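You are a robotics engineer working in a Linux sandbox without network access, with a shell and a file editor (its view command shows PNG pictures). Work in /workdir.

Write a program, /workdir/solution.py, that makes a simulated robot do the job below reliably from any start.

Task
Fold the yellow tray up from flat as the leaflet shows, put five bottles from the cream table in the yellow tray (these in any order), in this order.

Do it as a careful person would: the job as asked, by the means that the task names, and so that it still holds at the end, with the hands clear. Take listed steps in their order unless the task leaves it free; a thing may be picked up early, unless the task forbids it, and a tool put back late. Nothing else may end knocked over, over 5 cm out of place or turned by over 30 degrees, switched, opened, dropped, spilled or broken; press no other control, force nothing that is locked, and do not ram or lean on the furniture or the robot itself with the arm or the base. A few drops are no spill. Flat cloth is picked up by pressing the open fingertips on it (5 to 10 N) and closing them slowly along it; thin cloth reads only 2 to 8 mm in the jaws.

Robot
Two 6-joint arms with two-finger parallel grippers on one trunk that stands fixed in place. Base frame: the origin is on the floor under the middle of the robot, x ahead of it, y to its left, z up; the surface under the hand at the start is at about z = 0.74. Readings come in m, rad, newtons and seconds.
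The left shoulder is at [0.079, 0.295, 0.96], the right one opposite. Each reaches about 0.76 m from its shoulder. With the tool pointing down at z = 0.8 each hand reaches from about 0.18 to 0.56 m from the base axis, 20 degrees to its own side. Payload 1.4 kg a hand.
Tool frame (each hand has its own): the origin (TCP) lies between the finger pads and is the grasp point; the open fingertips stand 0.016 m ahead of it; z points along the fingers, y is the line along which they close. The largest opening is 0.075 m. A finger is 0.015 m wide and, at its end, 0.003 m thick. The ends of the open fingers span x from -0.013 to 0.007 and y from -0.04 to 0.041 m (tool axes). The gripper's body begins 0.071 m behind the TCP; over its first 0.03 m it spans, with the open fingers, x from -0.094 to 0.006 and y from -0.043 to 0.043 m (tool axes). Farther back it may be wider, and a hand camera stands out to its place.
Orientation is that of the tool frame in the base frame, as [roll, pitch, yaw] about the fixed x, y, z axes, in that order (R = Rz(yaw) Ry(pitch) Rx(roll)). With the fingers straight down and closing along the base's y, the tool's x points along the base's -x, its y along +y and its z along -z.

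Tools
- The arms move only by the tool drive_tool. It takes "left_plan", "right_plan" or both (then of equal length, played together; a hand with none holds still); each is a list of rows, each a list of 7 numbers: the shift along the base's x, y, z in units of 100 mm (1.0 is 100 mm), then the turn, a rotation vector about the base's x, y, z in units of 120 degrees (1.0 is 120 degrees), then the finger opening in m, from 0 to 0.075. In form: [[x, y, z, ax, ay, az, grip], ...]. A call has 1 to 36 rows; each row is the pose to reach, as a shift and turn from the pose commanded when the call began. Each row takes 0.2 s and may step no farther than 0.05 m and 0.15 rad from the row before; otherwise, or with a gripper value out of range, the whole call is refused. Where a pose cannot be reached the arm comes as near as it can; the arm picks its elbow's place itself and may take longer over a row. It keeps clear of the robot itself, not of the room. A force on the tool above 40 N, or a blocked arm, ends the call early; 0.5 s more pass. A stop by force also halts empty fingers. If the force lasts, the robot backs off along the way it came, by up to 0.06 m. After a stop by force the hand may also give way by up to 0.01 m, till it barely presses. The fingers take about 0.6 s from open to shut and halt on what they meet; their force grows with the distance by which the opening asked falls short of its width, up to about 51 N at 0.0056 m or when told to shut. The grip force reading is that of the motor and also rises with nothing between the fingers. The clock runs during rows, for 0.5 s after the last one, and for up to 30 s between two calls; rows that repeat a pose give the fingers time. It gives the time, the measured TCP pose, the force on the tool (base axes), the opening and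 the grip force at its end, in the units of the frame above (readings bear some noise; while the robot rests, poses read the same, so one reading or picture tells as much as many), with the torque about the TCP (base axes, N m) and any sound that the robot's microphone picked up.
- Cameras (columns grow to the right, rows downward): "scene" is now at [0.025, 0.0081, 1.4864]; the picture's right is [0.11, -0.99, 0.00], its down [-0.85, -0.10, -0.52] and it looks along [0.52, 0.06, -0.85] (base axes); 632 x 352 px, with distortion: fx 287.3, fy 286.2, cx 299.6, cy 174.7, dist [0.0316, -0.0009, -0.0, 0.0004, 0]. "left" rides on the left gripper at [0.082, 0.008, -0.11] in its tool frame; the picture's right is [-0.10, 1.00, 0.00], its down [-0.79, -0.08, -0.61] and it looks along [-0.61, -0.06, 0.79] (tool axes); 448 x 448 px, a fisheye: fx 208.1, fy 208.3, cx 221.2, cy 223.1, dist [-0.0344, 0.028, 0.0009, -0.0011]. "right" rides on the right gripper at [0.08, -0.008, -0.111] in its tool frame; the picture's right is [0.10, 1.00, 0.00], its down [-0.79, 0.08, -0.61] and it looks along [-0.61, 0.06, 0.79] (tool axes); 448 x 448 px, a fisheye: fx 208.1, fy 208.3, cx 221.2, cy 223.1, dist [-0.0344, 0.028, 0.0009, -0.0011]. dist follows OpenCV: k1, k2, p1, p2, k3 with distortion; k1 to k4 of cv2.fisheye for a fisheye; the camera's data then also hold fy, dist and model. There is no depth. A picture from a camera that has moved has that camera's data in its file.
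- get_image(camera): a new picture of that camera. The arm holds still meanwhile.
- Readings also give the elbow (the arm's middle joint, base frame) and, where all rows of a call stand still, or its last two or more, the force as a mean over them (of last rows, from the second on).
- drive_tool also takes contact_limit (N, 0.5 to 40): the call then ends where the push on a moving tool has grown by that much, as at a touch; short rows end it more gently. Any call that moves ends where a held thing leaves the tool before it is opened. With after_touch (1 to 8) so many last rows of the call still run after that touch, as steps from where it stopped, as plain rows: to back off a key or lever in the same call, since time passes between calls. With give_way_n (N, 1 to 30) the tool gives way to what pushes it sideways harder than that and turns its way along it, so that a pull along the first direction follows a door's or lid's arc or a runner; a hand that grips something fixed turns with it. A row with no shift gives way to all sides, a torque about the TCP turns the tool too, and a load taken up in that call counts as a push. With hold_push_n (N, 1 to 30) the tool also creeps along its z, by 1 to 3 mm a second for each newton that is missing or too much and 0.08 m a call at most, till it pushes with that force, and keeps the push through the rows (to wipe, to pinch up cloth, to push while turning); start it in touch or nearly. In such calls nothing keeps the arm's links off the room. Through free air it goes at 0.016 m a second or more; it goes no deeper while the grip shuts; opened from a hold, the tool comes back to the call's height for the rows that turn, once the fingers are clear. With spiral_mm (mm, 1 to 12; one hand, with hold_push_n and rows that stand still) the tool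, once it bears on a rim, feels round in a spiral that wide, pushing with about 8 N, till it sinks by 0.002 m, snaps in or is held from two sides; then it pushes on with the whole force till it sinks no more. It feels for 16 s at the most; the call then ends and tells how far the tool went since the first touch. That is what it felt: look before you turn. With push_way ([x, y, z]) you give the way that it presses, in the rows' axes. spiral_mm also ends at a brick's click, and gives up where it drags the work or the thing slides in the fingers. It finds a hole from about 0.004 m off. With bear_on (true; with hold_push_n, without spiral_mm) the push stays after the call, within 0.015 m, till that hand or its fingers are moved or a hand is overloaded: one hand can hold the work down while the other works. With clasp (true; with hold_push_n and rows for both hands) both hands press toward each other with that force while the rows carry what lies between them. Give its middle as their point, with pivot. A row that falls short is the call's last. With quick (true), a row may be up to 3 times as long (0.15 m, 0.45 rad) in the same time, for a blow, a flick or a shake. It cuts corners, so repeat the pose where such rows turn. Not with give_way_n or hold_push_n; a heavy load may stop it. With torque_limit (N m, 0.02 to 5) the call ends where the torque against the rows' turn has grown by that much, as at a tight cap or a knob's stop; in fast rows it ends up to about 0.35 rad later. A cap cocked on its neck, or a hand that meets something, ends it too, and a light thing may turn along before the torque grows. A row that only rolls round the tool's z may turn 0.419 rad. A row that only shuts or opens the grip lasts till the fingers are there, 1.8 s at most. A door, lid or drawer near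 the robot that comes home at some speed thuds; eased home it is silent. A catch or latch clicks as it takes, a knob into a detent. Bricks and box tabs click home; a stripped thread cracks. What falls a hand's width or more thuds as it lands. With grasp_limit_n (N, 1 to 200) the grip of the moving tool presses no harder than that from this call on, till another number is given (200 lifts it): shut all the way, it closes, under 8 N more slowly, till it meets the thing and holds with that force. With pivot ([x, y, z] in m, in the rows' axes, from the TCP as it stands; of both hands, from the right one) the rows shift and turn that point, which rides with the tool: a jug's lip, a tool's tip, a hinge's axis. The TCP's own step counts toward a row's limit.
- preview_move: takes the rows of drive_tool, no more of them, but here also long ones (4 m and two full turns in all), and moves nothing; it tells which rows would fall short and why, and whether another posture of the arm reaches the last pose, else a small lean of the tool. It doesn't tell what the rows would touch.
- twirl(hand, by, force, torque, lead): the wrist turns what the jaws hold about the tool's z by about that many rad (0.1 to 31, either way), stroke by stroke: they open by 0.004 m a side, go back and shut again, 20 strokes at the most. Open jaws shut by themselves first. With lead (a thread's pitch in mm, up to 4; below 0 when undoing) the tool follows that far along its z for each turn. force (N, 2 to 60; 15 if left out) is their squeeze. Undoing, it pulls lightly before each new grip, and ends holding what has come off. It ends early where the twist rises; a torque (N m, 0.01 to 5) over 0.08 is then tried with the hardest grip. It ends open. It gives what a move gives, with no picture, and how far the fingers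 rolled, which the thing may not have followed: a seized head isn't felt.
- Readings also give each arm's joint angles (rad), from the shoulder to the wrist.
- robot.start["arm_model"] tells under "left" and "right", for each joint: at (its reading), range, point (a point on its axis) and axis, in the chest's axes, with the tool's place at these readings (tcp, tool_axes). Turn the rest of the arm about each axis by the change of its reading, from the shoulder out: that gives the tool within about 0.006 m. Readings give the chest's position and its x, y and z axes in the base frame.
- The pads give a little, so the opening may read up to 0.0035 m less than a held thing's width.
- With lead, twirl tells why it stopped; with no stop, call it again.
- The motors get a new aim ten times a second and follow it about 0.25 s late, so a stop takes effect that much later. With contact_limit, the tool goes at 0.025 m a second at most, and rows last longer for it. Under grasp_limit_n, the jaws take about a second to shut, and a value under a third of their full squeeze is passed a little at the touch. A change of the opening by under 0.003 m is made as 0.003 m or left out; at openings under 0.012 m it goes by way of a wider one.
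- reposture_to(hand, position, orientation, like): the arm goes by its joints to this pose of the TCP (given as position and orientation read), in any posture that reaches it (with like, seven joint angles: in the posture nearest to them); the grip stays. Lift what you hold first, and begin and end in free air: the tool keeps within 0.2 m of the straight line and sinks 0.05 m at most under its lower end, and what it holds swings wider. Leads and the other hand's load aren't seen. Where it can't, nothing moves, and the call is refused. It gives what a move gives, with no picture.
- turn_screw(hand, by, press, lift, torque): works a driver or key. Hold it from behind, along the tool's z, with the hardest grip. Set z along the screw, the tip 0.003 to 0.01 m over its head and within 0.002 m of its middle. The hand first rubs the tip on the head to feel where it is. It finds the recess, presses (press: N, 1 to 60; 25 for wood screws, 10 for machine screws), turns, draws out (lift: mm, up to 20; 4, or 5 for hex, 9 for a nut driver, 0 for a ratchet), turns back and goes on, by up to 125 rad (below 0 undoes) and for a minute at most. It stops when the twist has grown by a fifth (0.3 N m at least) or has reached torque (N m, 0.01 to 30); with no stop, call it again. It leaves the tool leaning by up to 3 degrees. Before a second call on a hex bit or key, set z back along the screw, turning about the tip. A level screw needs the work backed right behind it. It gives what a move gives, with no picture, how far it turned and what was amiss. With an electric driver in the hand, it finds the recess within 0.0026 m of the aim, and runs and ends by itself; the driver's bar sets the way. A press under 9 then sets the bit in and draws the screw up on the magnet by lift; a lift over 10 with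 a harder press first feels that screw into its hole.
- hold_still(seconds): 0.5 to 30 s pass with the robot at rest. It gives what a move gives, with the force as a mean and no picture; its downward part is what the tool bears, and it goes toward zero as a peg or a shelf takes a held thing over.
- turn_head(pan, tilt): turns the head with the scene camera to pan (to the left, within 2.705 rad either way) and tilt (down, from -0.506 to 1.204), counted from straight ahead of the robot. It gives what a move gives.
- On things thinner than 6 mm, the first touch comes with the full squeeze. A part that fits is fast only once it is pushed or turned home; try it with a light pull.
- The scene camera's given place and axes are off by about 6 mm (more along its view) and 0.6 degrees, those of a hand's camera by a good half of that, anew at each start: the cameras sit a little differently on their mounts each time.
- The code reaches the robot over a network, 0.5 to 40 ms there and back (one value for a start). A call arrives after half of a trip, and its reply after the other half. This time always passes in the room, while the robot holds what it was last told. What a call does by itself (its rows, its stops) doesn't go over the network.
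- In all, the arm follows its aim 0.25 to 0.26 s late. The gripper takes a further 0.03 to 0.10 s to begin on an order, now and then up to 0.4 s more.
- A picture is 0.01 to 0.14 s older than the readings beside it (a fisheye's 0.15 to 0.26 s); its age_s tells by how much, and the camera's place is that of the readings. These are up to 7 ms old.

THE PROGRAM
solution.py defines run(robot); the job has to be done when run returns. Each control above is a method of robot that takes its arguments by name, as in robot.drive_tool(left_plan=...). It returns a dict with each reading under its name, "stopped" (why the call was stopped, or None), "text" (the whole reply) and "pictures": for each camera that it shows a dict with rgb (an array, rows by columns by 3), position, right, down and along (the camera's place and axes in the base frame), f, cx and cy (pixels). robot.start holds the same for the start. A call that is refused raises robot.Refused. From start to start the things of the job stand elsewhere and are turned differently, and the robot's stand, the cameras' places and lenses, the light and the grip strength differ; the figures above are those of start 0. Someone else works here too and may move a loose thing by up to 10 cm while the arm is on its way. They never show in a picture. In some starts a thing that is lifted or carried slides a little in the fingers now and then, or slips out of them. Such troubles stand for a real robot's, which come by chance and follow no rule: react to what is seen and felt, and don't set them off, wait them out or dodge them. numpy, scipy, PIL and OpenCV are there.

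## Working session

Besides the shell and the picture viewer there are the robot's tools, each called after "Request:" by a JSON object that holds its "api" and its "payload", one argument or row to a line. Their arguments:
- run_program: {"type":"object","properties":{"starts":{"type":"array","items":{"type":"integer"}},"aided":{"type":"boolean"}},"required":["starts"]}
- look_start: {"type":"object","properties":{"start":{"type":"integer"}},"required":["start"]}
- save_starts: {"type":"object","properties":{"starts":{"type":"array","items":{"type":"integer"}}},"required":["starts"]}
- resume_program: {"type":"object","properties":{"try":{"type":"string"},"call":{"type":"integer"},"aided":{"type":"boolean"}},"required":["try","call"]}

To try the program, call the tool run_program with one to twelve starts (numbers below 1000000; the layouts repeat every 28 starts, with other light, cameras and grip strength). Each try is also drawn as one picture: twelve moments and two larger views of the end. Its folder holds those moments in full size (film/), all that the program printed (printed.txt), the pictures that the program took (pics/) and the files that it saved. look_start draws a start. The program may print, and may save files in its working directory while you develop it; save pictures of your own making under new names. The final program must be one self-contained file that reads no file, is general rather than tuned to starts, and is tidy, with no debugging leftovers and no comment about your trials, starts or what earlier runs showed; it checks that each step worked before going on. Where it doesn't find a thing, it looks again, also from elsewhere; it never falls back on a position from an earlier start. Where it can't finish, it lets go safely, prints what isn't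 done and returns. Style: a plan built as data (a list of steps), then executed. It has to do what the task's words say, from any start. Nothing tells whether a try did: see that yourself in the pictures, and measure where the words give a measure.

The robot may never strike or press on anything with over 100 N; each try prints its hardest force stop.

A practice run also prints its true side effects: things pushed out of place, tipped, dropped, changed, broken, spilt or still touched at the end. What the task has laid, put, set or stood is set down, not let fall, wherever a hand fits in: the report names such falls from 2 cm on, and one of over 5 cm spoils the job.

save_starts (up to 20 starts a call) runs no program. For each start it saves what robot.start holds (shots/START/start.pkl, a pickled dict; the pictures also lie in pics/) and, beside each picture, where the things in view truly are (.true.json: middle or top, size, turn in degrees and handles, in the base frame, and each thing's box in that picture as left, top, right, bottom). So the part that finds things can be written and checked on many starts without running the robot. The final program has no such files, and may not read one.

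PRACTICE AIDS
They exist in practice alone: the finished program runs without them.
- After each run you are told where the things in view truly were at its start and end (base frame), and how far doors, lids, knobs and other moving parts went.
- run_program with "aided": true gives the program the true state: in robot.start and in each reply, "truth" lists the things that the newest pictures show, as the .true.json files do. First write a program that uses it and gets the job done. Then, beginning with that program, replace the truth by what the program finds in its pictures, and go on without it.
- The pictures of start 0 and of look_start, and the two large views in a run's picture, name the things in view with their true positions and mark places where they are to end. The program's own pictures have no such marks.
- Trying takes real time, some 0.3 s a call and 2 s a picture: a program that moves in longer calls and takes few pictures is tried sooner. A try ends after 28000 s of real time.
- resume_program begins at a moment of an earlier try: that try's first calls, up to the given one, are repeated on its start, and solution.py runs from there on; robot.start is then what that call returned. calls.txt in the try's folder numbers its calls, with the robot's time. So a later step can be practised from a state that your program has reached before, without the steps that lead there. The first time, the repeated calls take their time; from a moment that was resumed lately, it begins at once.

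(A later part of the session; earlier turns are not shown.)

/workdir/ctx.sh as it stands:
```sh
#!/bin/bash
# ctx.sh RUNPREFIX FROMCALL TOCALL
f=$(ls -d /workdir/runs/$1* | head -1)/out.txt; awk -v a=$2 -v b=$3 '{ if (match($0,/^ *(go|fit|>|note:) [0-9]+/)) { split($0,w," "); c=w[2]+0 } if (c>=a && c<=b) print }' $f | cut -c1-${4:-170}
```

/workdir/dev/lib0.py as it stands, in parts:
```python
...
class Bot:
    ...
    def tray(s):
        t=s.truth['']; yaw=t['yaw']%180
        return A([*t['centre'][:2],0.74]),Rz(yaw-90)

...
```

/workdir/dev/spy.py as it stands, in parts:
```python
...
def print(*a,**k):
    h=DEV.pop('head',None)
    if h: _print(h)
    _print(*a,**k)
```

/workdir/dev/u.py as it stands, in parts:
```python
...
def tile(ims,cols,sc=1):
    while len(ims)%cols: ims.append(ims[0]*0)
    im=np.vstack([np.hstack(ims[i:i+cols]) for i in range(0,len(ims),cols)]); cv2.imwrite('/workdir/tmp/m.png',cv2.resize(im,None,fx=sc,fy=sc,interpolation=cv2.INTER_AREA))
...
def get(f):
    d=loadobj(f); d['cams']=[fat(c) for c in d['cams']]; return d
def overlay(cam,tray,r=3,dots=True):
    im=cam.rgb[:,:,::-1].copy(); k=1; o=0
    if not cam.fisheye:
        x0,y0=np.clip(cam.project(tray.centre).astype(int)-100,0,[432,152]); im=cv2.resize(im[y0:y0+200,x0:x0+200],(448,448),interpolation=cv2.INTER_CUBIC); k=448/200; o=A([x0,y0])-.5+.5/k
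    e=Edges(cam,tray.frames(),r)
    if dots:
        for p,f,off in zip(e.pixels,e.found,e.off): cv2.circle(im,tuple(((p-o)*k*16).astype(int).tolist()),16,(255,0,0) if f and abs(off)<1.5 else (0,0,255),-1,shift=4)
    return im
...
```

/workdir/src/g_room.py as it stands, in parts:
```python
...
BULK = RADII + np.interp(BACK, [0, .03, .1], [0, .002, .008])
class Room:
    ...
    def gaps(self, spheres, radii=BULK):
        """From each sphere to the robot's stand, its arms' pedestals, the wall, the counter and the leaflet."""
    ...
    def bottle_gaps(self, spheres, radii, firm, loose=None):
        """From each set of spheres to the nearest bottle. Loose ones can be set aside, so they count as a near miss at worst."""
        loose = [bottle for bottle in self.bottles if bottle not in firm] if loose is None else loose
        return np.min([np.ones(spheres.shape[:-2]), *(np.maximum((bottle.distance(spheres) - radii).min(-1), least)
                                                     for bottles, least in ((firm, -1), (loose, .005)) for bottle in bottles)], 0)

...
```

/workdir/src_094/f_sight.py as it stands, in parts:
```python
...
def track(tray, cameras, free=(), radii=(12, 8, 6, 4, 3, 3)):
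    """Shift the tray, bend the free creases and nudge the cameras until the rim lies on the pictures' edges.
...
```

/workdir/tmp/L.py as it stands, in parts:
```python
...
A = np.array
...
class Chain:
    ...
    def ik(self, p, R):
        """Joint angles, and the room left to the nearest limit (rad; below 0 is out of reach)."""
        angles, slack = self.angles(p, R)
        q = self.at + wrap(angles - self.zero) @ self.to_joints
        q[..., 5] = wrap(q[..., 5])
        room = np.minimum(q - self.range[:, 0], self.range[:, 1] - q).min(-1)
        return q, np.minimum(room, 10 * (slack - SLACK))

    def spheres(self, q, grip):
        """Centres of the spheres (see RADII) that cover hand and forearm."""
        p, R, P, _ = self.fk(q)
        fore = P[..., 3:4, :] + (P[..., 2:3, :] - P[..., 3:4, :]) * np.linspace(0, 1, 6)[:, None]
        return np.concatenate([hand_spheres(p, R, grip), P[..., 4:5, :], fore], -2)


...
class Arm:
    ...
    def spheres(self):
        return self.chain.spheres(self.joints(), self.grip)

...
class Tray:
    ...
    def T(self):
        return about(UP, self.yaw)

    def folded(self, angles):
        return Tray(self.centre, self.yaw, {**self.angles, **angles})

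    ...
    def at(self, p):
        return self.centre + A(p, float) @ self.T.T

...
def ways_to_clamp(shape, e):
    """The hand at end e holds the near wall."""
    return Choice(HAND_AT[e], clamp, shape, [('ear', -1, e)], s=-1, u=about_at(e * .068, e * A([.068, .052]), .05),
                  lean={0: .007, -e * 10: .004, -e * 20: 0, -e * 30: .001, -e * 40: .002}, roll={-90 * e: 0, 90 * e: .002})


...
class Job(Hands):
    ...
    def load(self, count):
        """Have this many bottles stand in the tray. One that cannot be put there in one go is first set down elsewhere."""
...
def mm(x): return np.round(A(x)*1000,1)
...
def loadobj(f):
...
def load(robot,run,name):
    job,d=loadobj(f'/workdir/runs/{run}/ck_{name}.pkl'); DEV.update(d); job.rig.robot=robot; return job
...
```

```bash
cd /workdir; cat src/g_room.py | sed -n '60,169p'; cat > dev/q32.py <<'E'
exec(open('/workdir/dev/u.py').read())
class R:
    class Refused(Exception): pass
j=load(R(),'094_start41','8'); d=loadobj('/workdir/runs/094_start41/x_247.pkl'); j.tray=d['tray']; j.room=d['room']; print(j.tray.angles)
c=ways_to_clamp(j.tray.angles,-1); ch=j.arms['right'].chain
q,room=ch.ik(j.tray.at(c.p),j.tray.T@c.R); sp=ch.spheres(q,c.grip)
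for i,s in enumerate(c.settings):
    if s['roll']==90: print(s,'cost',mm(c.costs[i]),'own',mm(c.own[i]),'reach',mm(room[i].min()/10),'room',mm(j.room.gaps(sp[i]).min()),'bottles',mm(np.min(j.room.bottle_gaps(sp[i],BULK,(),None))))
E
python3 dev/q32.py
```

```text
        axes = Rotation.from_rotvec(np.radians(shifts[:, 2:]) * UP).apply(bottle.axis)
        middles = bottle.middle + shifts * [1, 1, 0]
        scores = likeness(cameras, tray, middles - axes * HEIGHT / 2, axes)
        weight = np.maximum(scores - scores.max() + .04, 0)
        bottle.axis = unit(weight @ axes)
        bottle.foot = weight @ middles / weight.sum() - bottle.axis * HEIGHT / 2
    return scores.max()


# ---------------------------------------------------------------- the room

LEAN = .35              # how far the leaflet leans back at the least, for its height
FINGERS = 2 * len(FINGER)
BACK = np.r_[np.tile(.016 - FINGER[:, 2], 2), np.full(len(RADII) - FINGERS, .1)]    # how far behind the fingertips
BULK = RADII + np.interp(BACK, [0, .03, .1], [0, .002, .008])


class Room:
    """The table's edges, the leaflet and the bottles, as the cameras show them."""

    def __init__(self, tray):
        """Until it is surveyed, the room is taken to be as tight as the blank allows."""
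        x, y, self.z = tray.centre
        self.near, self.left, self.right, self.bottles = x - .1, max(y + .34, .39), y - .34, []
        self.leaflet = np.eye(2), A([x + .14, y - .3, 0]), A([x + .4, y + .3, self.z + .28])

    def gaps(self, spheres, radii=BULK):
        """From each sphere to the robot's stand, its arms' pedestals, the wall, the counter and the leaflet."""
        axes, low, high = self.leaflet
        turned = np.concatenate([spheres[..., :2] @ axes - [LEAN, 0] * np.maximum(spheres[..., 2:] - self.z, 0), spheres[..., 2:]], -1)
        mirrored = np.where([0, 1, 0], abs(spheres), spheres)
        return np.min([box_distance(spheres, [-1, -1, 0], [.158, 1, .865]), self.left + .01 - spheres[..., 1],
                       box_distance(mirrored, [.079, .295, 0], [.079, .295, .96]) - .06,
                       box_distance(spheres, [self.near + .02, -2, 0], [2, self.right - .03, self.z + .13]),
                       box_distance(turned, low, high)], 0) - radii

    def bottle_gaps(self, spheres, radii, firm, loose=None):
        """From each set of spheres to the nearest bottle. Loose ones can be set aside, so they count as a near miss at worst."""
        loose = [bottle for bottle in self.bottles if bottle not in firm] if loose is None else loose
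        return np.min([np.ones(spheres.shape[:-2]), *(np.maximum((bottle.distance(spheres) - radii).min(-1), least)
                                                     for bottles, least in ((firm, -1), (loose, .005)) for bottle in bottles)], 0)

    def find_edges(self, cameras, tray):
        grid = Map(tray.centre[:2] - [.35, .6], tray.centre[:2] + [.2, .6], self.z, .004)
        lights, (x, y, _) = [], tray.centre
        for camera in cameras:
            pixels = camera.project(grid.points)
            useless = (sample(camera.arms, pixels, 1, 0) > 0) | (grown(sample(camera.card, pixels) > .5, 2) > 0)
            lights.append(np.where(useless, np.nan, np.log(sample(camera.light, pixels) + 10)))
        self.near = self.edge(lights[0][::-1, abs(grid.y - y) < .3], grid.x[::-1], x - .08)
        band = (grid.x > self.near + .01) & (grid.x < self.near + .25)
        self.left = self.edge(lights[1][band].T, grid.y, y + .25)
        self.right = self.edge(lights[0][band].T[::-1], grid.y[::-1], y - .25)

    @staticmethod
    def edge(light, places, begin):
        """The first place from begin on where most of a band of the table turns dark."""
        drop = np.ma.masked_invalid(light[:-4] - light[4:])
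        drop = np.ma.median(drop, axis=1).filled(0) * (drop.count(axis=1) >= 5)
        for i in range(np.argmin(abs(places - begin)), len(drop) - 4):
            if drop[i] > .12:
                return places[i + 2 + np.argmax(drop[i:i + 4])]
        raise Trouble('an edge of the table was not found')

    def find_leaflet(self, camera, tray):
        """The leaflet's foot is the strongest straight line a little short of its yellow drawings."""
        grid = Map([tray.centre[0] + .1, self.right], [tray.centre[0] + .55, self.left + .1], self.z, .004)
        drawn = (sample(camera.card, camera.project(grid.points)) > .3) & (grown(grid.draw(tray.outlines()), 4) == 0)
        for bottle in self.bottles:
            drawn &= bottle.distance(camera.p + (grid.points - camera.p) * (1 - .05 / (camera.p[2] - self.z))) > .02
        points = grid.points[cv2.morphologyEx(drawn.astype(np.uint8), cv2.MORPH_OPEN, np.ones((3, 3), np.uint8)) > 0]
        if len(points) < 200:
            raise Trouble('the leaflet was not found')
        lines = []
        for yaw in range(-36, 37, 2):
            axes = about(UP, yaw)
            local = points @ axes
            front = np.percentile(local[:, 0], 1)
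            strip = Map([front - .1, -.13], [front - .004, .13], self.z, .003)
            places = (strip.points + Y * local[local[:, 0] < front + .1, 1].mean()) @ axes.T
            pixels = camera.project(places)
            light = np.log(sample(camera.light, pixels) + 10)
            profile = np.stack([light, 3 * sample(camera.yellow, pixels) / np.exp(light)])
            usable = (grown(sample(camera.card, pixels) > .2, 2) + sample(camera.hidden, pixels, 1, 0) == 0) & (tray.distances(places).min(-1) > .012)
            step = abs(np.median((profile[:, 2:] - profile[:, :-2]) * (usable[2:] & usable[:-2]), axis=2)).sum(0)
            lines.append((step.max(), strip.x[1 + np.argmax(step)], axes))
        _, front, axes = max(lines, key=lambda line: line[0])
        eye, local = camera.p @ axes, points @ axes
        upright = eye + (local - eye) * ((front + .03 - eye[0]) / (local[:, 0] - eye[0]))[:, None]
        low, high = np.percentile(upright[:, 1], [1, 99])
        self.leaflet = axes[:2, :2], A([front - .008, low - .025, 0]), A([front + .15, high + .04, self.z + .28])

    def find_bottles(self, cameras, tray):
        """Look for bottles, standing or lying, wherever something red shows."""
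        grid = Map([self.near, self.right], [self.near + .6, self.left], self.z, .005)
        reds = [sample(camera.hues[0], camera.project(grid.points + .032 * UP), np.nan) for camera in cameras]
        places = grid.points[grown(np.any([red > np.nanmedian(red) + .35 for red in reds], 0), 4) > 0]
        self.bottles = []
        if not len(places):
            return
        poses = [(places, UP)] + [(places[::3] + UP * RADIUS - axis * HEIGHT / 2, axis)
                                  for axis in (swing(X, heading, Y) for heading in range(0, 360, 20))]
        feet, axes = np.concatenate([p for p, _ in poses]), np.concatenate([np.broadcast_to(a, p.shape) for p, a in poses])
        possible = np.all([tray.distances(feet + axes * h).min(-1) > .01 for h in (.02, .04, .06)], 0)
        scores = likeness(cameras, tray, feet, axes) * possible - .15 * (axes[:, 2] < .5)
        while scores.max() > (.45 if len(self.bottles) < BOTTLES else .65):
            bottle = Bottle(feet[np.argmax(scores)], axes[np.argmax(scores)])
            refine(bottle, cameras, tray, (.005,))
            self.bottles.append(bottle)
            scores[np.min([bottle.distance(feet + axes * h) for h in (.015, .03, .06)], 0) < .014] = 0
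{('wall', 1): np.float64(81.53794934317924), ('ear', 1, 1): np.float64(92.0), ('ear', 1, -1): np.float64(88.0), ('wall', -1): 53.099999999999994, ('ear', -1, 1): np.float64(92.0), ('ear', -1, -1): np.float64(92.0), ('outer', 1): 0.0, ('top', 1): 0.0, ('inner', 1): 0.0, ('outer', -1): np.float64(41.628612995356264), ('top', -1): 0.0, ('inner', -1): 0.0}
{'s': -1, 'u': np.float64(-0.068), 'lean': 0, 'roll': 90} cost 7.0 own 18.2 reach 13.6 room 92.5 bottles 158.8
{'s': -1, 'u': np.float64(-0.068), 'lean': 10, 'roll': 90} cost 4.0 own 19.4 reach 42.6 room 89.1 bottles 151.3
{'s': -1, 'u': np.float64(-0.068), 'lean': 20, 'roll': 90} cost 0.0 own -3.4 reach 86.0 room 82.2 bottles 140.8
{'s': -1, 'u': np.float64(-0.068), 'lean': 30, 'roll': 90} cost 1.0 own -20.8 reach 119.7 room 76.6 bottles 134.5
{'s': -1, 'u': np.float64(-0.068), 'lean': 40, 'roll': 90} cost 2.0 own -15.2 reach 101.0 room 72.5 bottles 127.8
{'s': -1, 'u': np.float64(-0.052), 'lean': 0, 'roll': 90} cost 7.8 own 19.2 reach -1.6 room 98.3 bottles 166.2
{'s': -1, 'u': np.float64(-0.052), 'lean': 10, 'roll': 90} cost 4.8 own 20.8 reach 27.6 room 95.0 bottles 158.3
{'s': -1, 'u': np.float64(-0.052), 'lean': 20, 'roll': 90} cost 0.8 own 2.9 reach 71.1 room 88.1 bottles 146.7
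{'s': -1, 'u': np.float64(-0.052), 'lean': 30, 'roll': 90} cost 1.8 own -23.4 reach 115.3 room 82.5 bottles 139.4
{'s': -1, 'u': np.float64(-0.052), 'lean': 40, 'roll': 90} cost 2.8 own -22.3 reach 108.8 room 78.4 bottles 131.8
```

```bash
cd /workdir; grep -E "^ >|meet the other|TROUBLE" runs/091_start31/out.txt | grep -B2 "meet" | cut -c1-190; grep -l "'lean': 10, 'roll'" runs/09[124]_*/out.txt; grep -B3 "'lean': 0.0, 'roll'" runs/09[124]_*/out.txt | cut -c1-170
```

```text
 > 263 right roll_end {'tilt': 10} m8
 > 291 right press_ridge {'tilt': 30, 'roll': 90} m8
   note: 295 ['right hand out of reach, approached as far as the arm can: row 6 (row 6: the arm would meet the other arm; short by 0.006 m and 0.017 rad)']
--
 > 303 left clamp {'u': 0.068, 'lean': -20, 'roll': -90} m8
 > 308 right press_ridge {'tilt': 20, 'roll': 90} m7
   note: 311 ['right hand out of reach, approached as far as the arm can: row 4 (row 4: the arm would meet the other arm; short by 0.011 m and 0.0 rad)']
--
 > 318 left clamp {'u': 0.068, 'lean': -20, 'roll': -90} m8
 > 323 right press_ridge {'tilt': 20, 'roll': 90} m8
   note: 324 ['right hand out of reach, approached as far as the arm can: row 31 (row 31: the arm would meet the other arm; short by 0.004 m and 0.017 rad)']
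--
 > 331 left clamp {'u': 0.052, 'lean': -20, 'roll': -90} m6
 > 336 right press_ridge {'tilt': 20, 'roll': 60} m8
   note: 337 ['right hand out of reach, approached as far as the arm can: row 27 (row 27: the arm would meet the other arm; short by 0.006 m and 0.017 rad)']
runs/091_start24/out.txt
runs/091_start29/out.txt
runs/091_start32/out.txt
runs/091_start47/out.txt
runs/092_start31/out.txt
runs/092_start37/out.txt
runs/092_start38/out.txt
runs/092_start39/out.txt
runs/094_start41/out.txt
runs/094_start42/out.txt
runs/094_start43/out.txt
runs/094_start44/out.txt
runs/094_start45/out.txt
runs/094_start82/out.txt
runs/092_start23/out.txt-   go 132 lag [-4.4 -4.  -9. ] f [0.1 0.2 1.2] w 0.0372 
runs/092_start23/out.txt-   go 133 lag [-2.5 -1.3 -0.7] f [ 0.2  0.  -1.6] w 0.0372 
runs/092_start23/out.txt-   go 134 lag [-0.1 -2.7 -4.4] f [-0.6 -0.1  1.6] w 0.052 
runs/092_start23/out.txt: > 135 left clamp {'u': 0.052, 'lean': 0.0, 'roll': -90} m3
--
runs/094_start51/out.txt-   go 124 lag [-4.8  2.  -6.2] f [-0.9  0.3  3.1] w 0.0372 
runs/094_start51/out.txt-   go 125 lag [-1.3 -0.   3.7] f [-0.1  0.1 -1.4] w 0.0372 
runs/094_start51/out.txt-   go 126 lag [-2.2 -0.5 -7. ] f [-0.7  0.4  1.8] w 0.0523 
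runs/094_start51/out.txt: > 127 left clamp {'u': 0.052, 'lean': 0.0, 'roll': -90} m1
```

```bash
cd /workdir; ./ctx.sh 094_start56 400 425 200; ./ctx.sh 094_start56 345 362 170
```

```text
   go 400 lag [-1.1 -0.2 -2.7] f [-0.4 -0.3  1.8] w 0.0374 
   go 401 lag [-1.5 -2.3 -3. ] f [ 0.4  0.6 -1.3] w 0.0374 
  fit 402 OK [[91, 59]] moved [-2.9  1.2] -0.1  | 
   go 403 lag [-0.6 -3.   1. ] f [ 0.   0.4 -2. ] w 0.0374 
   go 404 lag [ 0.4 -0.2 -4.3] f [-0.5 -0.4  2.4] w 0.0515 
CHECKPOINT 16 call 404
## 17 put bottle 4 in the tray t=998.4
 > 404 left carry {'hold': [2.389, 0.0, 0.068], 'goal': [0.0, 0.0, 0.003, 0.095], 'heading': 20} m4 [0.443 0.417] 
   go 408 lag [ 0.8  1.1 -0.6] f [-0.1 -0.1 -0.1] w 0.067 
   go 409 lag [-0.9  1.1 -2.8] f [ 0.1 -0.4  2.2] w 0.0371 
   go 410 lag [-0.2 -3.  -2. ] f [ 0.1  0.5 -1.1] w 0.0371 
  fit 411 FAIL [[93, 44]] moved [0. 0.] 0.0  | 
   go 413 lag [-4.1  0.5 -1.7] f [ 0.7 -0.5  2. ] w 0.0522 
!! TROUBLE 17 call 413 the left camera does not show the tray as expected | w+=90 e++=90 e+-=90 w-=90 e-+=90 e--=90 o+=90 t+=90 i+=90 o-=90 t-=90 i-=90 | w+=89 w-=91 e++=90 e-+=90 o+=89 t+=92 i+=88 e+
  fit 417 OK [[90, 76], [110, 95], [125, 103]] moved [ 7.4 -1.5] -0.0  | 
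  bottles [[0.44, 0.42], [0.63, 0.34], [0.42, 0.18], [0.39, 0.05]]
  loaded [[-29.0, 63.0], [-24.0, -66.0], [27.0, -64.0]]
## 17 put bottle 4 in the tray t=1034.1
 > 417 left carry {'hold': [13.804, 30.0, 0.068], 'goal': [0.027, 0.064, 0.003, 0.068], 'heading': 0.0} m5 [0.63  0.344] 
   go 420 lag [ 0.8 -0.9  3.1] f [-0.5 -0.1  0.6] w 0.0691 
   go 421 lag [ 0.2 -1.6 -1.2] f [-1.1 -0.2  1.8] w 0.0374 
   go 422 lag [-2.6  0.8 -6.1] f [-1.3 -0.1  3. ] w 0.0374 
  fit 423 OK [[115, 87]] moved [-1.6  1.8] -0.2  | 
   go 424 lag [-3.7 -0.3 -2.7] f [-0.8  0.   0.1] w 0.0374 
   go 425 lag [-2.9 -0.4 -3.7] f [-0.9  0.   2.3] w 0.0522 
CHECKPOINT 17 call 425
## 18 put bottle 5 in the tray t=1056.5
 > 425 left carry {'hold': [110.901, 30.0, 0.068], 'goal': [0.0, 0.0, 0.003, 0.095], 'heading': -20} m1 [0.444 0.42 ] 
   go 345 lag [0.4 5.1 4.6] f [ 0.1  0.9 -3.8] w 0.0544 i-=14
   go 346 lag [0.3 7.  2.7] f [ 0.2 -0.  -3.3] w 0.0486 t-=100 i-=26
   go 347 lag [1.4 8.2 3. ] f [ 0.2 -1.1 -2.8] w 0.0382 i-=35
   go 348 lag [2.4 4.7 3.3] f [ 0.  -1.6 -3.1] w 0.0252 i-=50
   go 349 lag [2.6 6.2 8.4] f [ 0.1 -0.  -3. ] w 0.0324 i-=45
   go 350 lag [ 2.5 12.5  8.7] f [ 0.3 -1.1 -1.8] w 0.0187 o-=89 t-=89 i-=74
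   go 351 lag [ 3.1  2.3 -3.2] f [-0.5 -0.3  0.2] w 0.0223 t-=86 i-=78
   go 352 lag [ 2.8 -3.1 -3.4] f [-0.6  0.5 -0.3] w 0.0086 o-=90 t-=69 i-=112
   note: 353 ['stopped in row 4 (right hand): the force on the tool passed its limit at 40 N (the readings are from after the stop); the commanded pose is now the measure
   go 357 lag [-1.1  0.1 -2.3] f [-0.  -0.2  1.2] w 0.013 t-=76 i-=103
   go 358 lag [-1.4  0.7 -2.7] f [ 0.  -0.5  1.7] w 0.0083 
   go 359 lag [-1.8 -3.3 -4. ] f [0.1 0.1 1.4] w 0.0126 
   go 360 lag [-0.9 -3.1 -2.7] f [-0.1 -0.3  3.1] w 0.0302 t-=78 i-=101
  fit 362 OK [[95, 76], [27, 27]] moved [ 4.1 -5.6] 0.0 o-=90 | 90
 > 362 right press_ridge {'tilt': 0.0, 'roll': 90} m8
```

```bash
cd /workdir; cat src/f_sight.py | sed -n 1,135p; cat > dev/q33.py <<'E'
exec(open('/workdir/dev/u.py').read())
ims=[]
for f in sys.argv[1:]:
    d=get(f'/workdir/runs/{f}.pkl'); c=d['cams'][0]; t=d['tray'].folded({}); print(track(t,[c])); im=overlay(c,t); im[c.hidden>0]=im[c.hidden>0]//2+A([60,0,0],np.uint8); ims.append(im)
tile(ims,len(ims),1.3)
E
grep -h "FAIL" runs/09[124]_*/out.txt /dev/null -H | cut -c1-120
```

```text
# ---------------------------------------------------------------- seeing the tray

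class Edges:
    """The rim points that a camera should see, and the nearest edge of the card across each in its picture."""

    def __init__(self, camera, frames, radius, panels=None):
        keep = slice(None) if panels is None else panels[RIM[2]]
        points, out, panel, cut = (column[keep] for column in RIM)
        R, t, eye = frames[0][panel], frames[1][panel], camera.p
        normal, out = R[:, :, 2], (R @ out[..., None])[..., 0]
        points = (R @ (points + np.outer(dot(eye - t, normal) > CARD / 2, CARD * UP))[..., None])[..., 0] + t
        distance, ray, inside = np.linalg.norm(points - eye, axis=1), unit(points - eye), points - out * .002 - eye
        behind, before = np.split(cast(frames, eye, unit(np.r_[points + out * .003 - eye, inside])), 2)
        outline, face = np.isinf(behind), -dot(ray, out) * CARD / distance * camera.f[0]
        pixels = camera.project(points)
        seen = ((before > np.linalg.norm(inside, axis=1) - .002) & (abs(dot(ray, normal)) > .15)
                & (outline | (cut & (face > 1.5)) | (panel == 0)) & (sample(camera.hidden, pixels, 1, 0) == 0))
        self.points, self.panel, self.cut, self.outline, pixels, out, normal = (
            column[seen] for column in (points, panel, cut, outline, pixels, out, normal))
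        slopes = (camera.project(self.points[:, None] + 1e-4 * np.eye(3)) - pixels[:, None]) / 1e-4
        along = unit((np.cross(normal, out)[:, None] @ slopes)[:, 0] + 1e-9)
        across = along[:, ::-1] * [1, -1]
        across *= np.sign(dot(across, (out[:, None] @ slopes)[:, 0]))[:, None]
        self.slope = (slopes @ across[..., None])[..., 0]
        steps = np.arange(-radius - 3, radius + 3.01, .5)
        line = pixels[:, None] + across[:, None] * steps[:, None]
        value = sum(sample(camera.yellow, line + along[:, None] * k) for k in (-1.5, 0, 1.5)) / 3
        card, hidden = sample(camera.card, line), sample(camera.hidden, line, 1, 0)
        drop, where, row = value[:, :-4] - value[:, 4:], steps[2:-2], np.arange(len(pixels))
        share = drop / (value[:, :-4] + 25) * card[:, :-4] * (1 - hidden[:, 4:])
        best = np.argmax((np.minimum(share, .3 + .2 * share) * (1 - .3 * abs(where) / radius))[:, 4:-4], 1) + 4
        near = best[:, None] + np.arange(-3, 4)
        weight = np.maximum(drop[row[:, None], near] - .4 * drop[row, best][:, None], 0)
        self.off = dot(weight, where[near]) / (weight.sum(1) + 1e-6)
        bare = card[row, np.minimum(best + 8, len(steps) - 1)] < .7
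        self.found = (share[row, best] > .15) & (bare | ~self.outline)
        self.pixels, self.across = pixels, across

    def score(self):
        """How well the picture bears the rim out."""
        return ((self.found - .5) * np.where(self.outline, 1, .6) * np.where(self.cut, 1, .4)).sum()


def track(tray, cameras, free=(), radii=(12, 8, 6, 4, 3, 3)):
    """Shift the tray, bend the free creases and nudge the cameras until the rim lies on the pictures' edges.

    Gives, for each camera, how many rim points it should see and how many agree."""
    first = 3 + len(free)
    doubt = np.r_[.01, .01, .05, [.2] * len(free), np.concatenate([camera.doubt for camera in cameras])]
    total = np.zeros(len(doubt))
    for radius in radii:
        frames, rows, offs, trust = tray.frames(), [], [], []
        edges = [Edges(camera, frames, radius * (1 if camera.fisheye else .6)) for camera in cameras]
        for k, (camera, edge) in enumerate(zip(cameras, edges)):
            p, g, panel = edge.points[edge.found], edge.slope[edge.found], edge.panel[edge.found]
            J = np.zeros((len(p), len(doubt)))
            J[:, :3] = np.c_[g[:, :2], np.cross(p - tray.centre, g)[:, 2]]
            for i, hinge in enumerate(free, 3):
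                (_, point, axis, _), (R, t) = PANELS[hinge], (part[NAMES.index(hinge)] for part in frames)
                J[:, i] = np.cross(p - R @ point - t, g) @ R @ axis * MOVES[hinge][panel]
            J[:, first + 6 * k:][:, :6] = -np.c_[g, np.cross(p - camera.p, g)]
            rows.append(J)
            offs.append(edge.off[edge.found])
            trust.append((np.where(edge.cut, 1, .15) * np.where(edge.outline, 1, .4))[edge.found])
        J, off, trust, step = np.concatenate(rows), np.concatenate(offs), np.concatenate(trust), 0 * total
        for spread in radius * A([.8, .5, .3, .2]):
            weight = trust / (spread ** 2 + (off - J @ step) ** 2) * .5
            step = np.linalg.solve(J.T * weight @ J + np.diag(doubt ** -2.), J.T * weight @ off - total / doubt ** 2)
        total += step
        tray.centre, tray.yaw = tray.centre + [*step[:2], 0], tray.yaw + math.degrees(step[2])
        for hinge, bend in zip(free, step[3:]):
            tray.angles[hinge] += math.degrees(bend)
        for camera, nudge in zip(cameras, step[first:].reshape(-1, 6)):
            camera.p, camera.R = camera.p + nudge[:3], turn(nudge[3:]) @ camera.R
    return A([(len(edge.off), (edge.found & (abs(edge.off) < 1.5)).sum()) for edge in edges])


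def silhouette(camera, frames, panels):
    """The pixels that some panels cover."""
    image = np.zeros(camera.card.shape, np.uint8)
    for (*_, outline), R, t in itertools.compress(zip(PANELS.values(), *frames), panels):
        points = np.linspace(outline, np.roll(outline, -1, 0), 6, False, axis=1).reshape(-1, 2) @ R[:, :2].T + t
        for face in camera.project(points + R[:, 2] * np.linspace(0, CARD, 3)[:, None, None]):
            cv2.fillPoly(image, [np.round(face * 16).astype(np.int32)], 1, shift=4)
    return image


def guess(tray, cameras, hinge):
    """Try a crease at all angles and keep the one that the pictures bear out best; in doubt, the one expected.

    An end that was rolled in before is tried shut and at all stages of springing open."""
    shapes = [{hinge: angle} for angle in np.arange(-4, 93, 4.)]
    if hinge[0] == 'outer' and tray.angles['top', hinge[1]] > CURLED:
        shapes = [end_shape(hinge[1], outer, *curl) for outer in range(12, 73, 6) for curl in ((12, 4), (45, 8), (56, 62))]
        shapes.append({**end_shape(hinge[1], 90, 72, 107), ('wall', 1): 88, ('wall', -1): 89})
    trials = [tray.folded(shape).frames() for shape in shapes]
    scores = A([-.15 * abs(shape[hinge] - tray.angles[hinge]) for shape in shapes])
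    for camera in cameras:
        card = cv2.morphologyEx((camera.card > .5).astype(np.uint8), cv2.MORPH_CLOSE, np.ones((7, 7), np.uint8))
        area = (np.linalg.norm(tray.centre - camera.p) / camera.f[0]) ** 2 / 2e-5
        evidence = (camera.card - 1 + grown(card, 1)) * (1 - camera.hidden) * (1 - silhouette(camera, trials[0], ~MOVES[hinge])) * area
        scores += [evidence[silhouette(camera, frames, MOVES[hinge]) > 0].sum()
                   + .5 * Edges(camera, frames, 4 if camera.fisheye else 1.5, MOVES[hinge]).score() for frames in trials]
    tray.angles.update(shapes[np.argmax(scores)])


class Map:
    """A grid over the table's plane, rows along x and columns along y."""

    def __init__(self, low, high, z, cell):
        self.low, self.cell = A(low, float), cell
        self.x, self.y = (np.arange(a, b, cell) for a, b in zip(low, high))
        self.points = np.stack(np.broadcast_arrays(self.x[:, None], self.y, z), -1)

    def draw(self, polygons):
        image = np.zeros(self.points.shape[:2], np.uint8)
        for corners in polygons:
            cv2.fillConvexPoly(image, np.round((corners[:, :2] - self.low) / self.cell * 16).astype(np.int32)[:, ::-1], 1, shift=4)
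        return image


def locate(tray, camera, yaws):
    """Search the whole table for the tray, in the shape that it is thought to have."""
    z, cell, half = tray.centre[2], .004, .28
    table, patch = Map([-.1, -.6], [1.1, .8], z, cell), Map(tray.centre[:2] - half, tray.centre[:2] + half, z, cell)
    pixels = camera.project(table.points)
    card = ((2 * sample(camera.card, pixels) - 1) * (1 - sample(camera.hidden, pixels, 1, 0))).astype(np.float32)
    matches = []
    for yaw in yaws:
        shadow = patch.draw([camera.p + (corners - camera.p) * (z - camera.p[2]) / (corners[:, 2:] - camera.p[2])
                             for corners in Tray(tray.centre, yaw, tray.angles).outlines()])
        template = 2 * shadow.astype(np.float32) - cv2.dilate(shadow, np.ones((9, 9), np.uint8))
        _, score, _, (column, row) = cv2.minMaxLoc(cv2.matchTemplate(card, template, cv2.TM_CCORR))
        matches.append((score / abs(template).sum(), yaw, table.points[row, column] + [half, half, 0]))
runs/091_start24/out.txt:  fit 159 FAIL [[72, 13]] moved [0. 0.] 0.0  | 
runs/091_start28/out.txt:  fit 249 FAIL [[137, 61]] moved [0. 0.] 0.0  | w+=88
runs/091_start28/out.txt:  fit 255 FAIL [[138, 59]] moved [0. 0.] 0.0  | 
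runs/091_start28/out.txt:  fit 261 FAIL [[136, 58]] moved [0. 0.] 0.0  | 
runs/091_start30/out.txt:  fit 244 FAIL [[134, 59]] moved [0. 0.] 0.0  | w+=88
runs/091_start30/out.txt:  fit 250 FAIL [[134, 57]] moved [0. 0.] 0.0  | 
runs/091_start30/out.txt:  fit 256 FAIL [[134, 59]] moved [0. 0.] 0.0  | 
runs/091_start34/out.txt:  fit 253 FAIL [[137, 53]] moved [0. 0.] 0.0  | w+=88
runs/091_start34/out.txt:  fit 259 FAIL [[136, 53]] moved [0. 0.] 0.0  | 
runs/091_start34/out.txt:  fit 265 FAIL [[137, 56]] moved [0. 0.] 0.0  | 
runs/092_start39/out.txt:  fit 320 FAIL [[83, 34]] moved [0. 0.] 0.0  | 
runs/094_start56/out.txt:  fit 411 FAIL [[93, 44]] moved [0. 0.] 0.0  | 
```

```bash
cd /workdir; python3 dev/q33.py 094_start56/x_411 092_start39/x_320; cat src/c_cam.py | sed -n 1,98p
```

```text
[[93 44]]
[[83 34]]

# ---------------------------------------------------------------- cameras

class Camera:
    """A picture with its lens and its place in the base frame."""

    def __init__(self, picture):
        self.rgb = picture['rgb']
        self.p = A(picture['position'], float)
        self.R = square(A([picture['right'], picture['down'], picture['along']]).T)
        self.f = A([picture['f'], picture.get('fy', picture['f'])])
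        self.centre = A([picture['cx'], picture['cy']])
        self.dist = A(picture.get('dist', [0] * 5), float)
        self.fisheye = picture.get('model') == 'fisheye'
        self.doubt = A([.006] * 3 + [.01] * 3)          # of its place (m) and axes (rad)
        self.read_colours()

    def read_colours(self):
        """Maps of each pixel's colour, and of whether it shows card or the robot."""
        smooth = cv2.GaussianBlur(self.rgb.astype(np.float32), (0, 0), .6)
        red, green, blue = np.moveaxis(smooth, -1, 0)
        self.light = (red + green) / 2
        self.yellow = self.light - blue
        self.card = ramp(self.yellow / (self.light + 8), .38, .53) * (green > .58 * red) * (red > .9 * green)
        self.hues = [3 * (red - green) / (red + green + 30), 2 * self.yellow / (self.light + blue + 30), .6 * np.log(self.light + 10)]
        dark = ((smooth.max(2) < 95) & (np.ptp(smooth, axis=2) < 16)).astype(np.uint8)
        self.hidden = grown(cv2.morphologyEx(dark, cv2.MORPH_OPEN, np.ones((7, 7), np.uint8)), 2)
        self.arms = np.zeros_like(dark)

    def hide(self, centres, radii):
        """Mark what lies behind these spheres."""
        distances = np.linalg.norm(centres - self.p, axis=1)
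        ahead = (centres - self.p) @ self.R[:, 2] > .15 * distances
        for pixel, radius in zip(self.project(centres[ahead]), (self.f[0] * radii / distances)[ahead]):
            cv2.circle(self.arms, tuple(int(c) for c in pixel), int(radius + 2), 1, -1)
        self.hidden |= self.arms

    def project(self, points, p=None, R=None):
        """Pixels of points, seen from the camera's place or from another."""
        v = (A(points, float) - (self.p if p is None else p)) @ (self.R if R is None else R)
        d = self.dist
        if self.fisheye:
            r = np.hypot(v[..., 0], v[..., 1]) + 1e-12
            angle = np.minimum(np.arctan2(r, v[..., 2]), 1.7)
            xy = v[..., :2] * (angle * np.polyval([*d[3::-1], 1], angle ** 2) / r)[..., None]
        else:
            x, y = np.moveaxis(np.clip(v[..., :2] / np.maximum(v[..., 2:], 1e-3), -3, 3), -1, 0)
            r = x * x + y * y
            k = 1 + r * (d[0] + r * (d[1] + r * d[4]))
            xy = np.stack([x * k + 2 * d[2] * x * y + d[3] * (r + 2 * x * x),
                           y * k + 2 * d[3] * x * y + d[2] * (r + 2 * y * y)], -1)
        return xy * self.f + self.centre

    def rays(self, pixels):
        xy = (A(pixels, float) - self.centre) / self.f
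        if self.fisheye:
            r = angle = np.hypot(xy[..., 0], xy[..., 1]) + 1e-12
            for _ in range(12):
                angle = r / np.polyval([*self.dist[3::-1], 1], angle ** 2)
            v = np.concatenate([xy * (np.sin(angle) / r)[..., None], np.cos(angle)[..., None]], -1)
        else:
            xy = cv2.undistortPoints(xy.reshape(-1, 1, 2), np.eye(3), self.dist).reshape(xy.shape)
            v = unit(np.concatenate([xy, np.ones_like(xy[..., :1])], -1))
        return v @ self.R.T

    def at_height(self, pixels, z):
        rays = self.rays(pixels)
        return self.p + rays * ((z - self.p[2]) / rays[..., 2])[..., None]


def ramp(value, low, high):
    return np.clip((value - low) / (high - low), 0, 1)


def grown(mask, cells):
    return cv2.dilate(mask.astype(np.uint8), cv2.getStructuringElement(cv2.MORPH_ELLIPSE, (2 * cells + 1,) * 2))


def sample(image, pixels, outside=0., order=1):
    return map_coordinates(image, [pixels[..., 1], pixels[..., 0]], order=order, cval=outside)


def fingertip_pixel(camera, guess):
    """The upper end of the dark finger near a pixel, or None."""
    x0, y0 = np.round(guess).astype(int) - 16
    zoom = 6
    patch = camera.rgb[y0:y0 + 40, x0:x0 + 33].max(2).astype(np.float32)
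    patch = cv2.resize(patch, None, fx=zoom, fy=zoom, interpolation=cv2.INTER_CUBIC)
    dark, light = np.percentile(patch, [4, 70])
    count, labels, stats, _ = cv2.connectedComponentsWithStats((patch < dark + .45 * (light - dark)).astype(np.uint8))
    if count < 2:
        return None
    ys, xs = np.nonzero(labels == 1 + np.argmax(stats[1:, 4]))
    end = ys < ys.min() + 2 * zoom
    if ys.min() == 0 or np.ptp(xs[end]) > 8 * zoom:
        return None
    return A([x0, y0]) + (A([xs[end].mean(), ys.min()]) + .5) / zoom - .5
```

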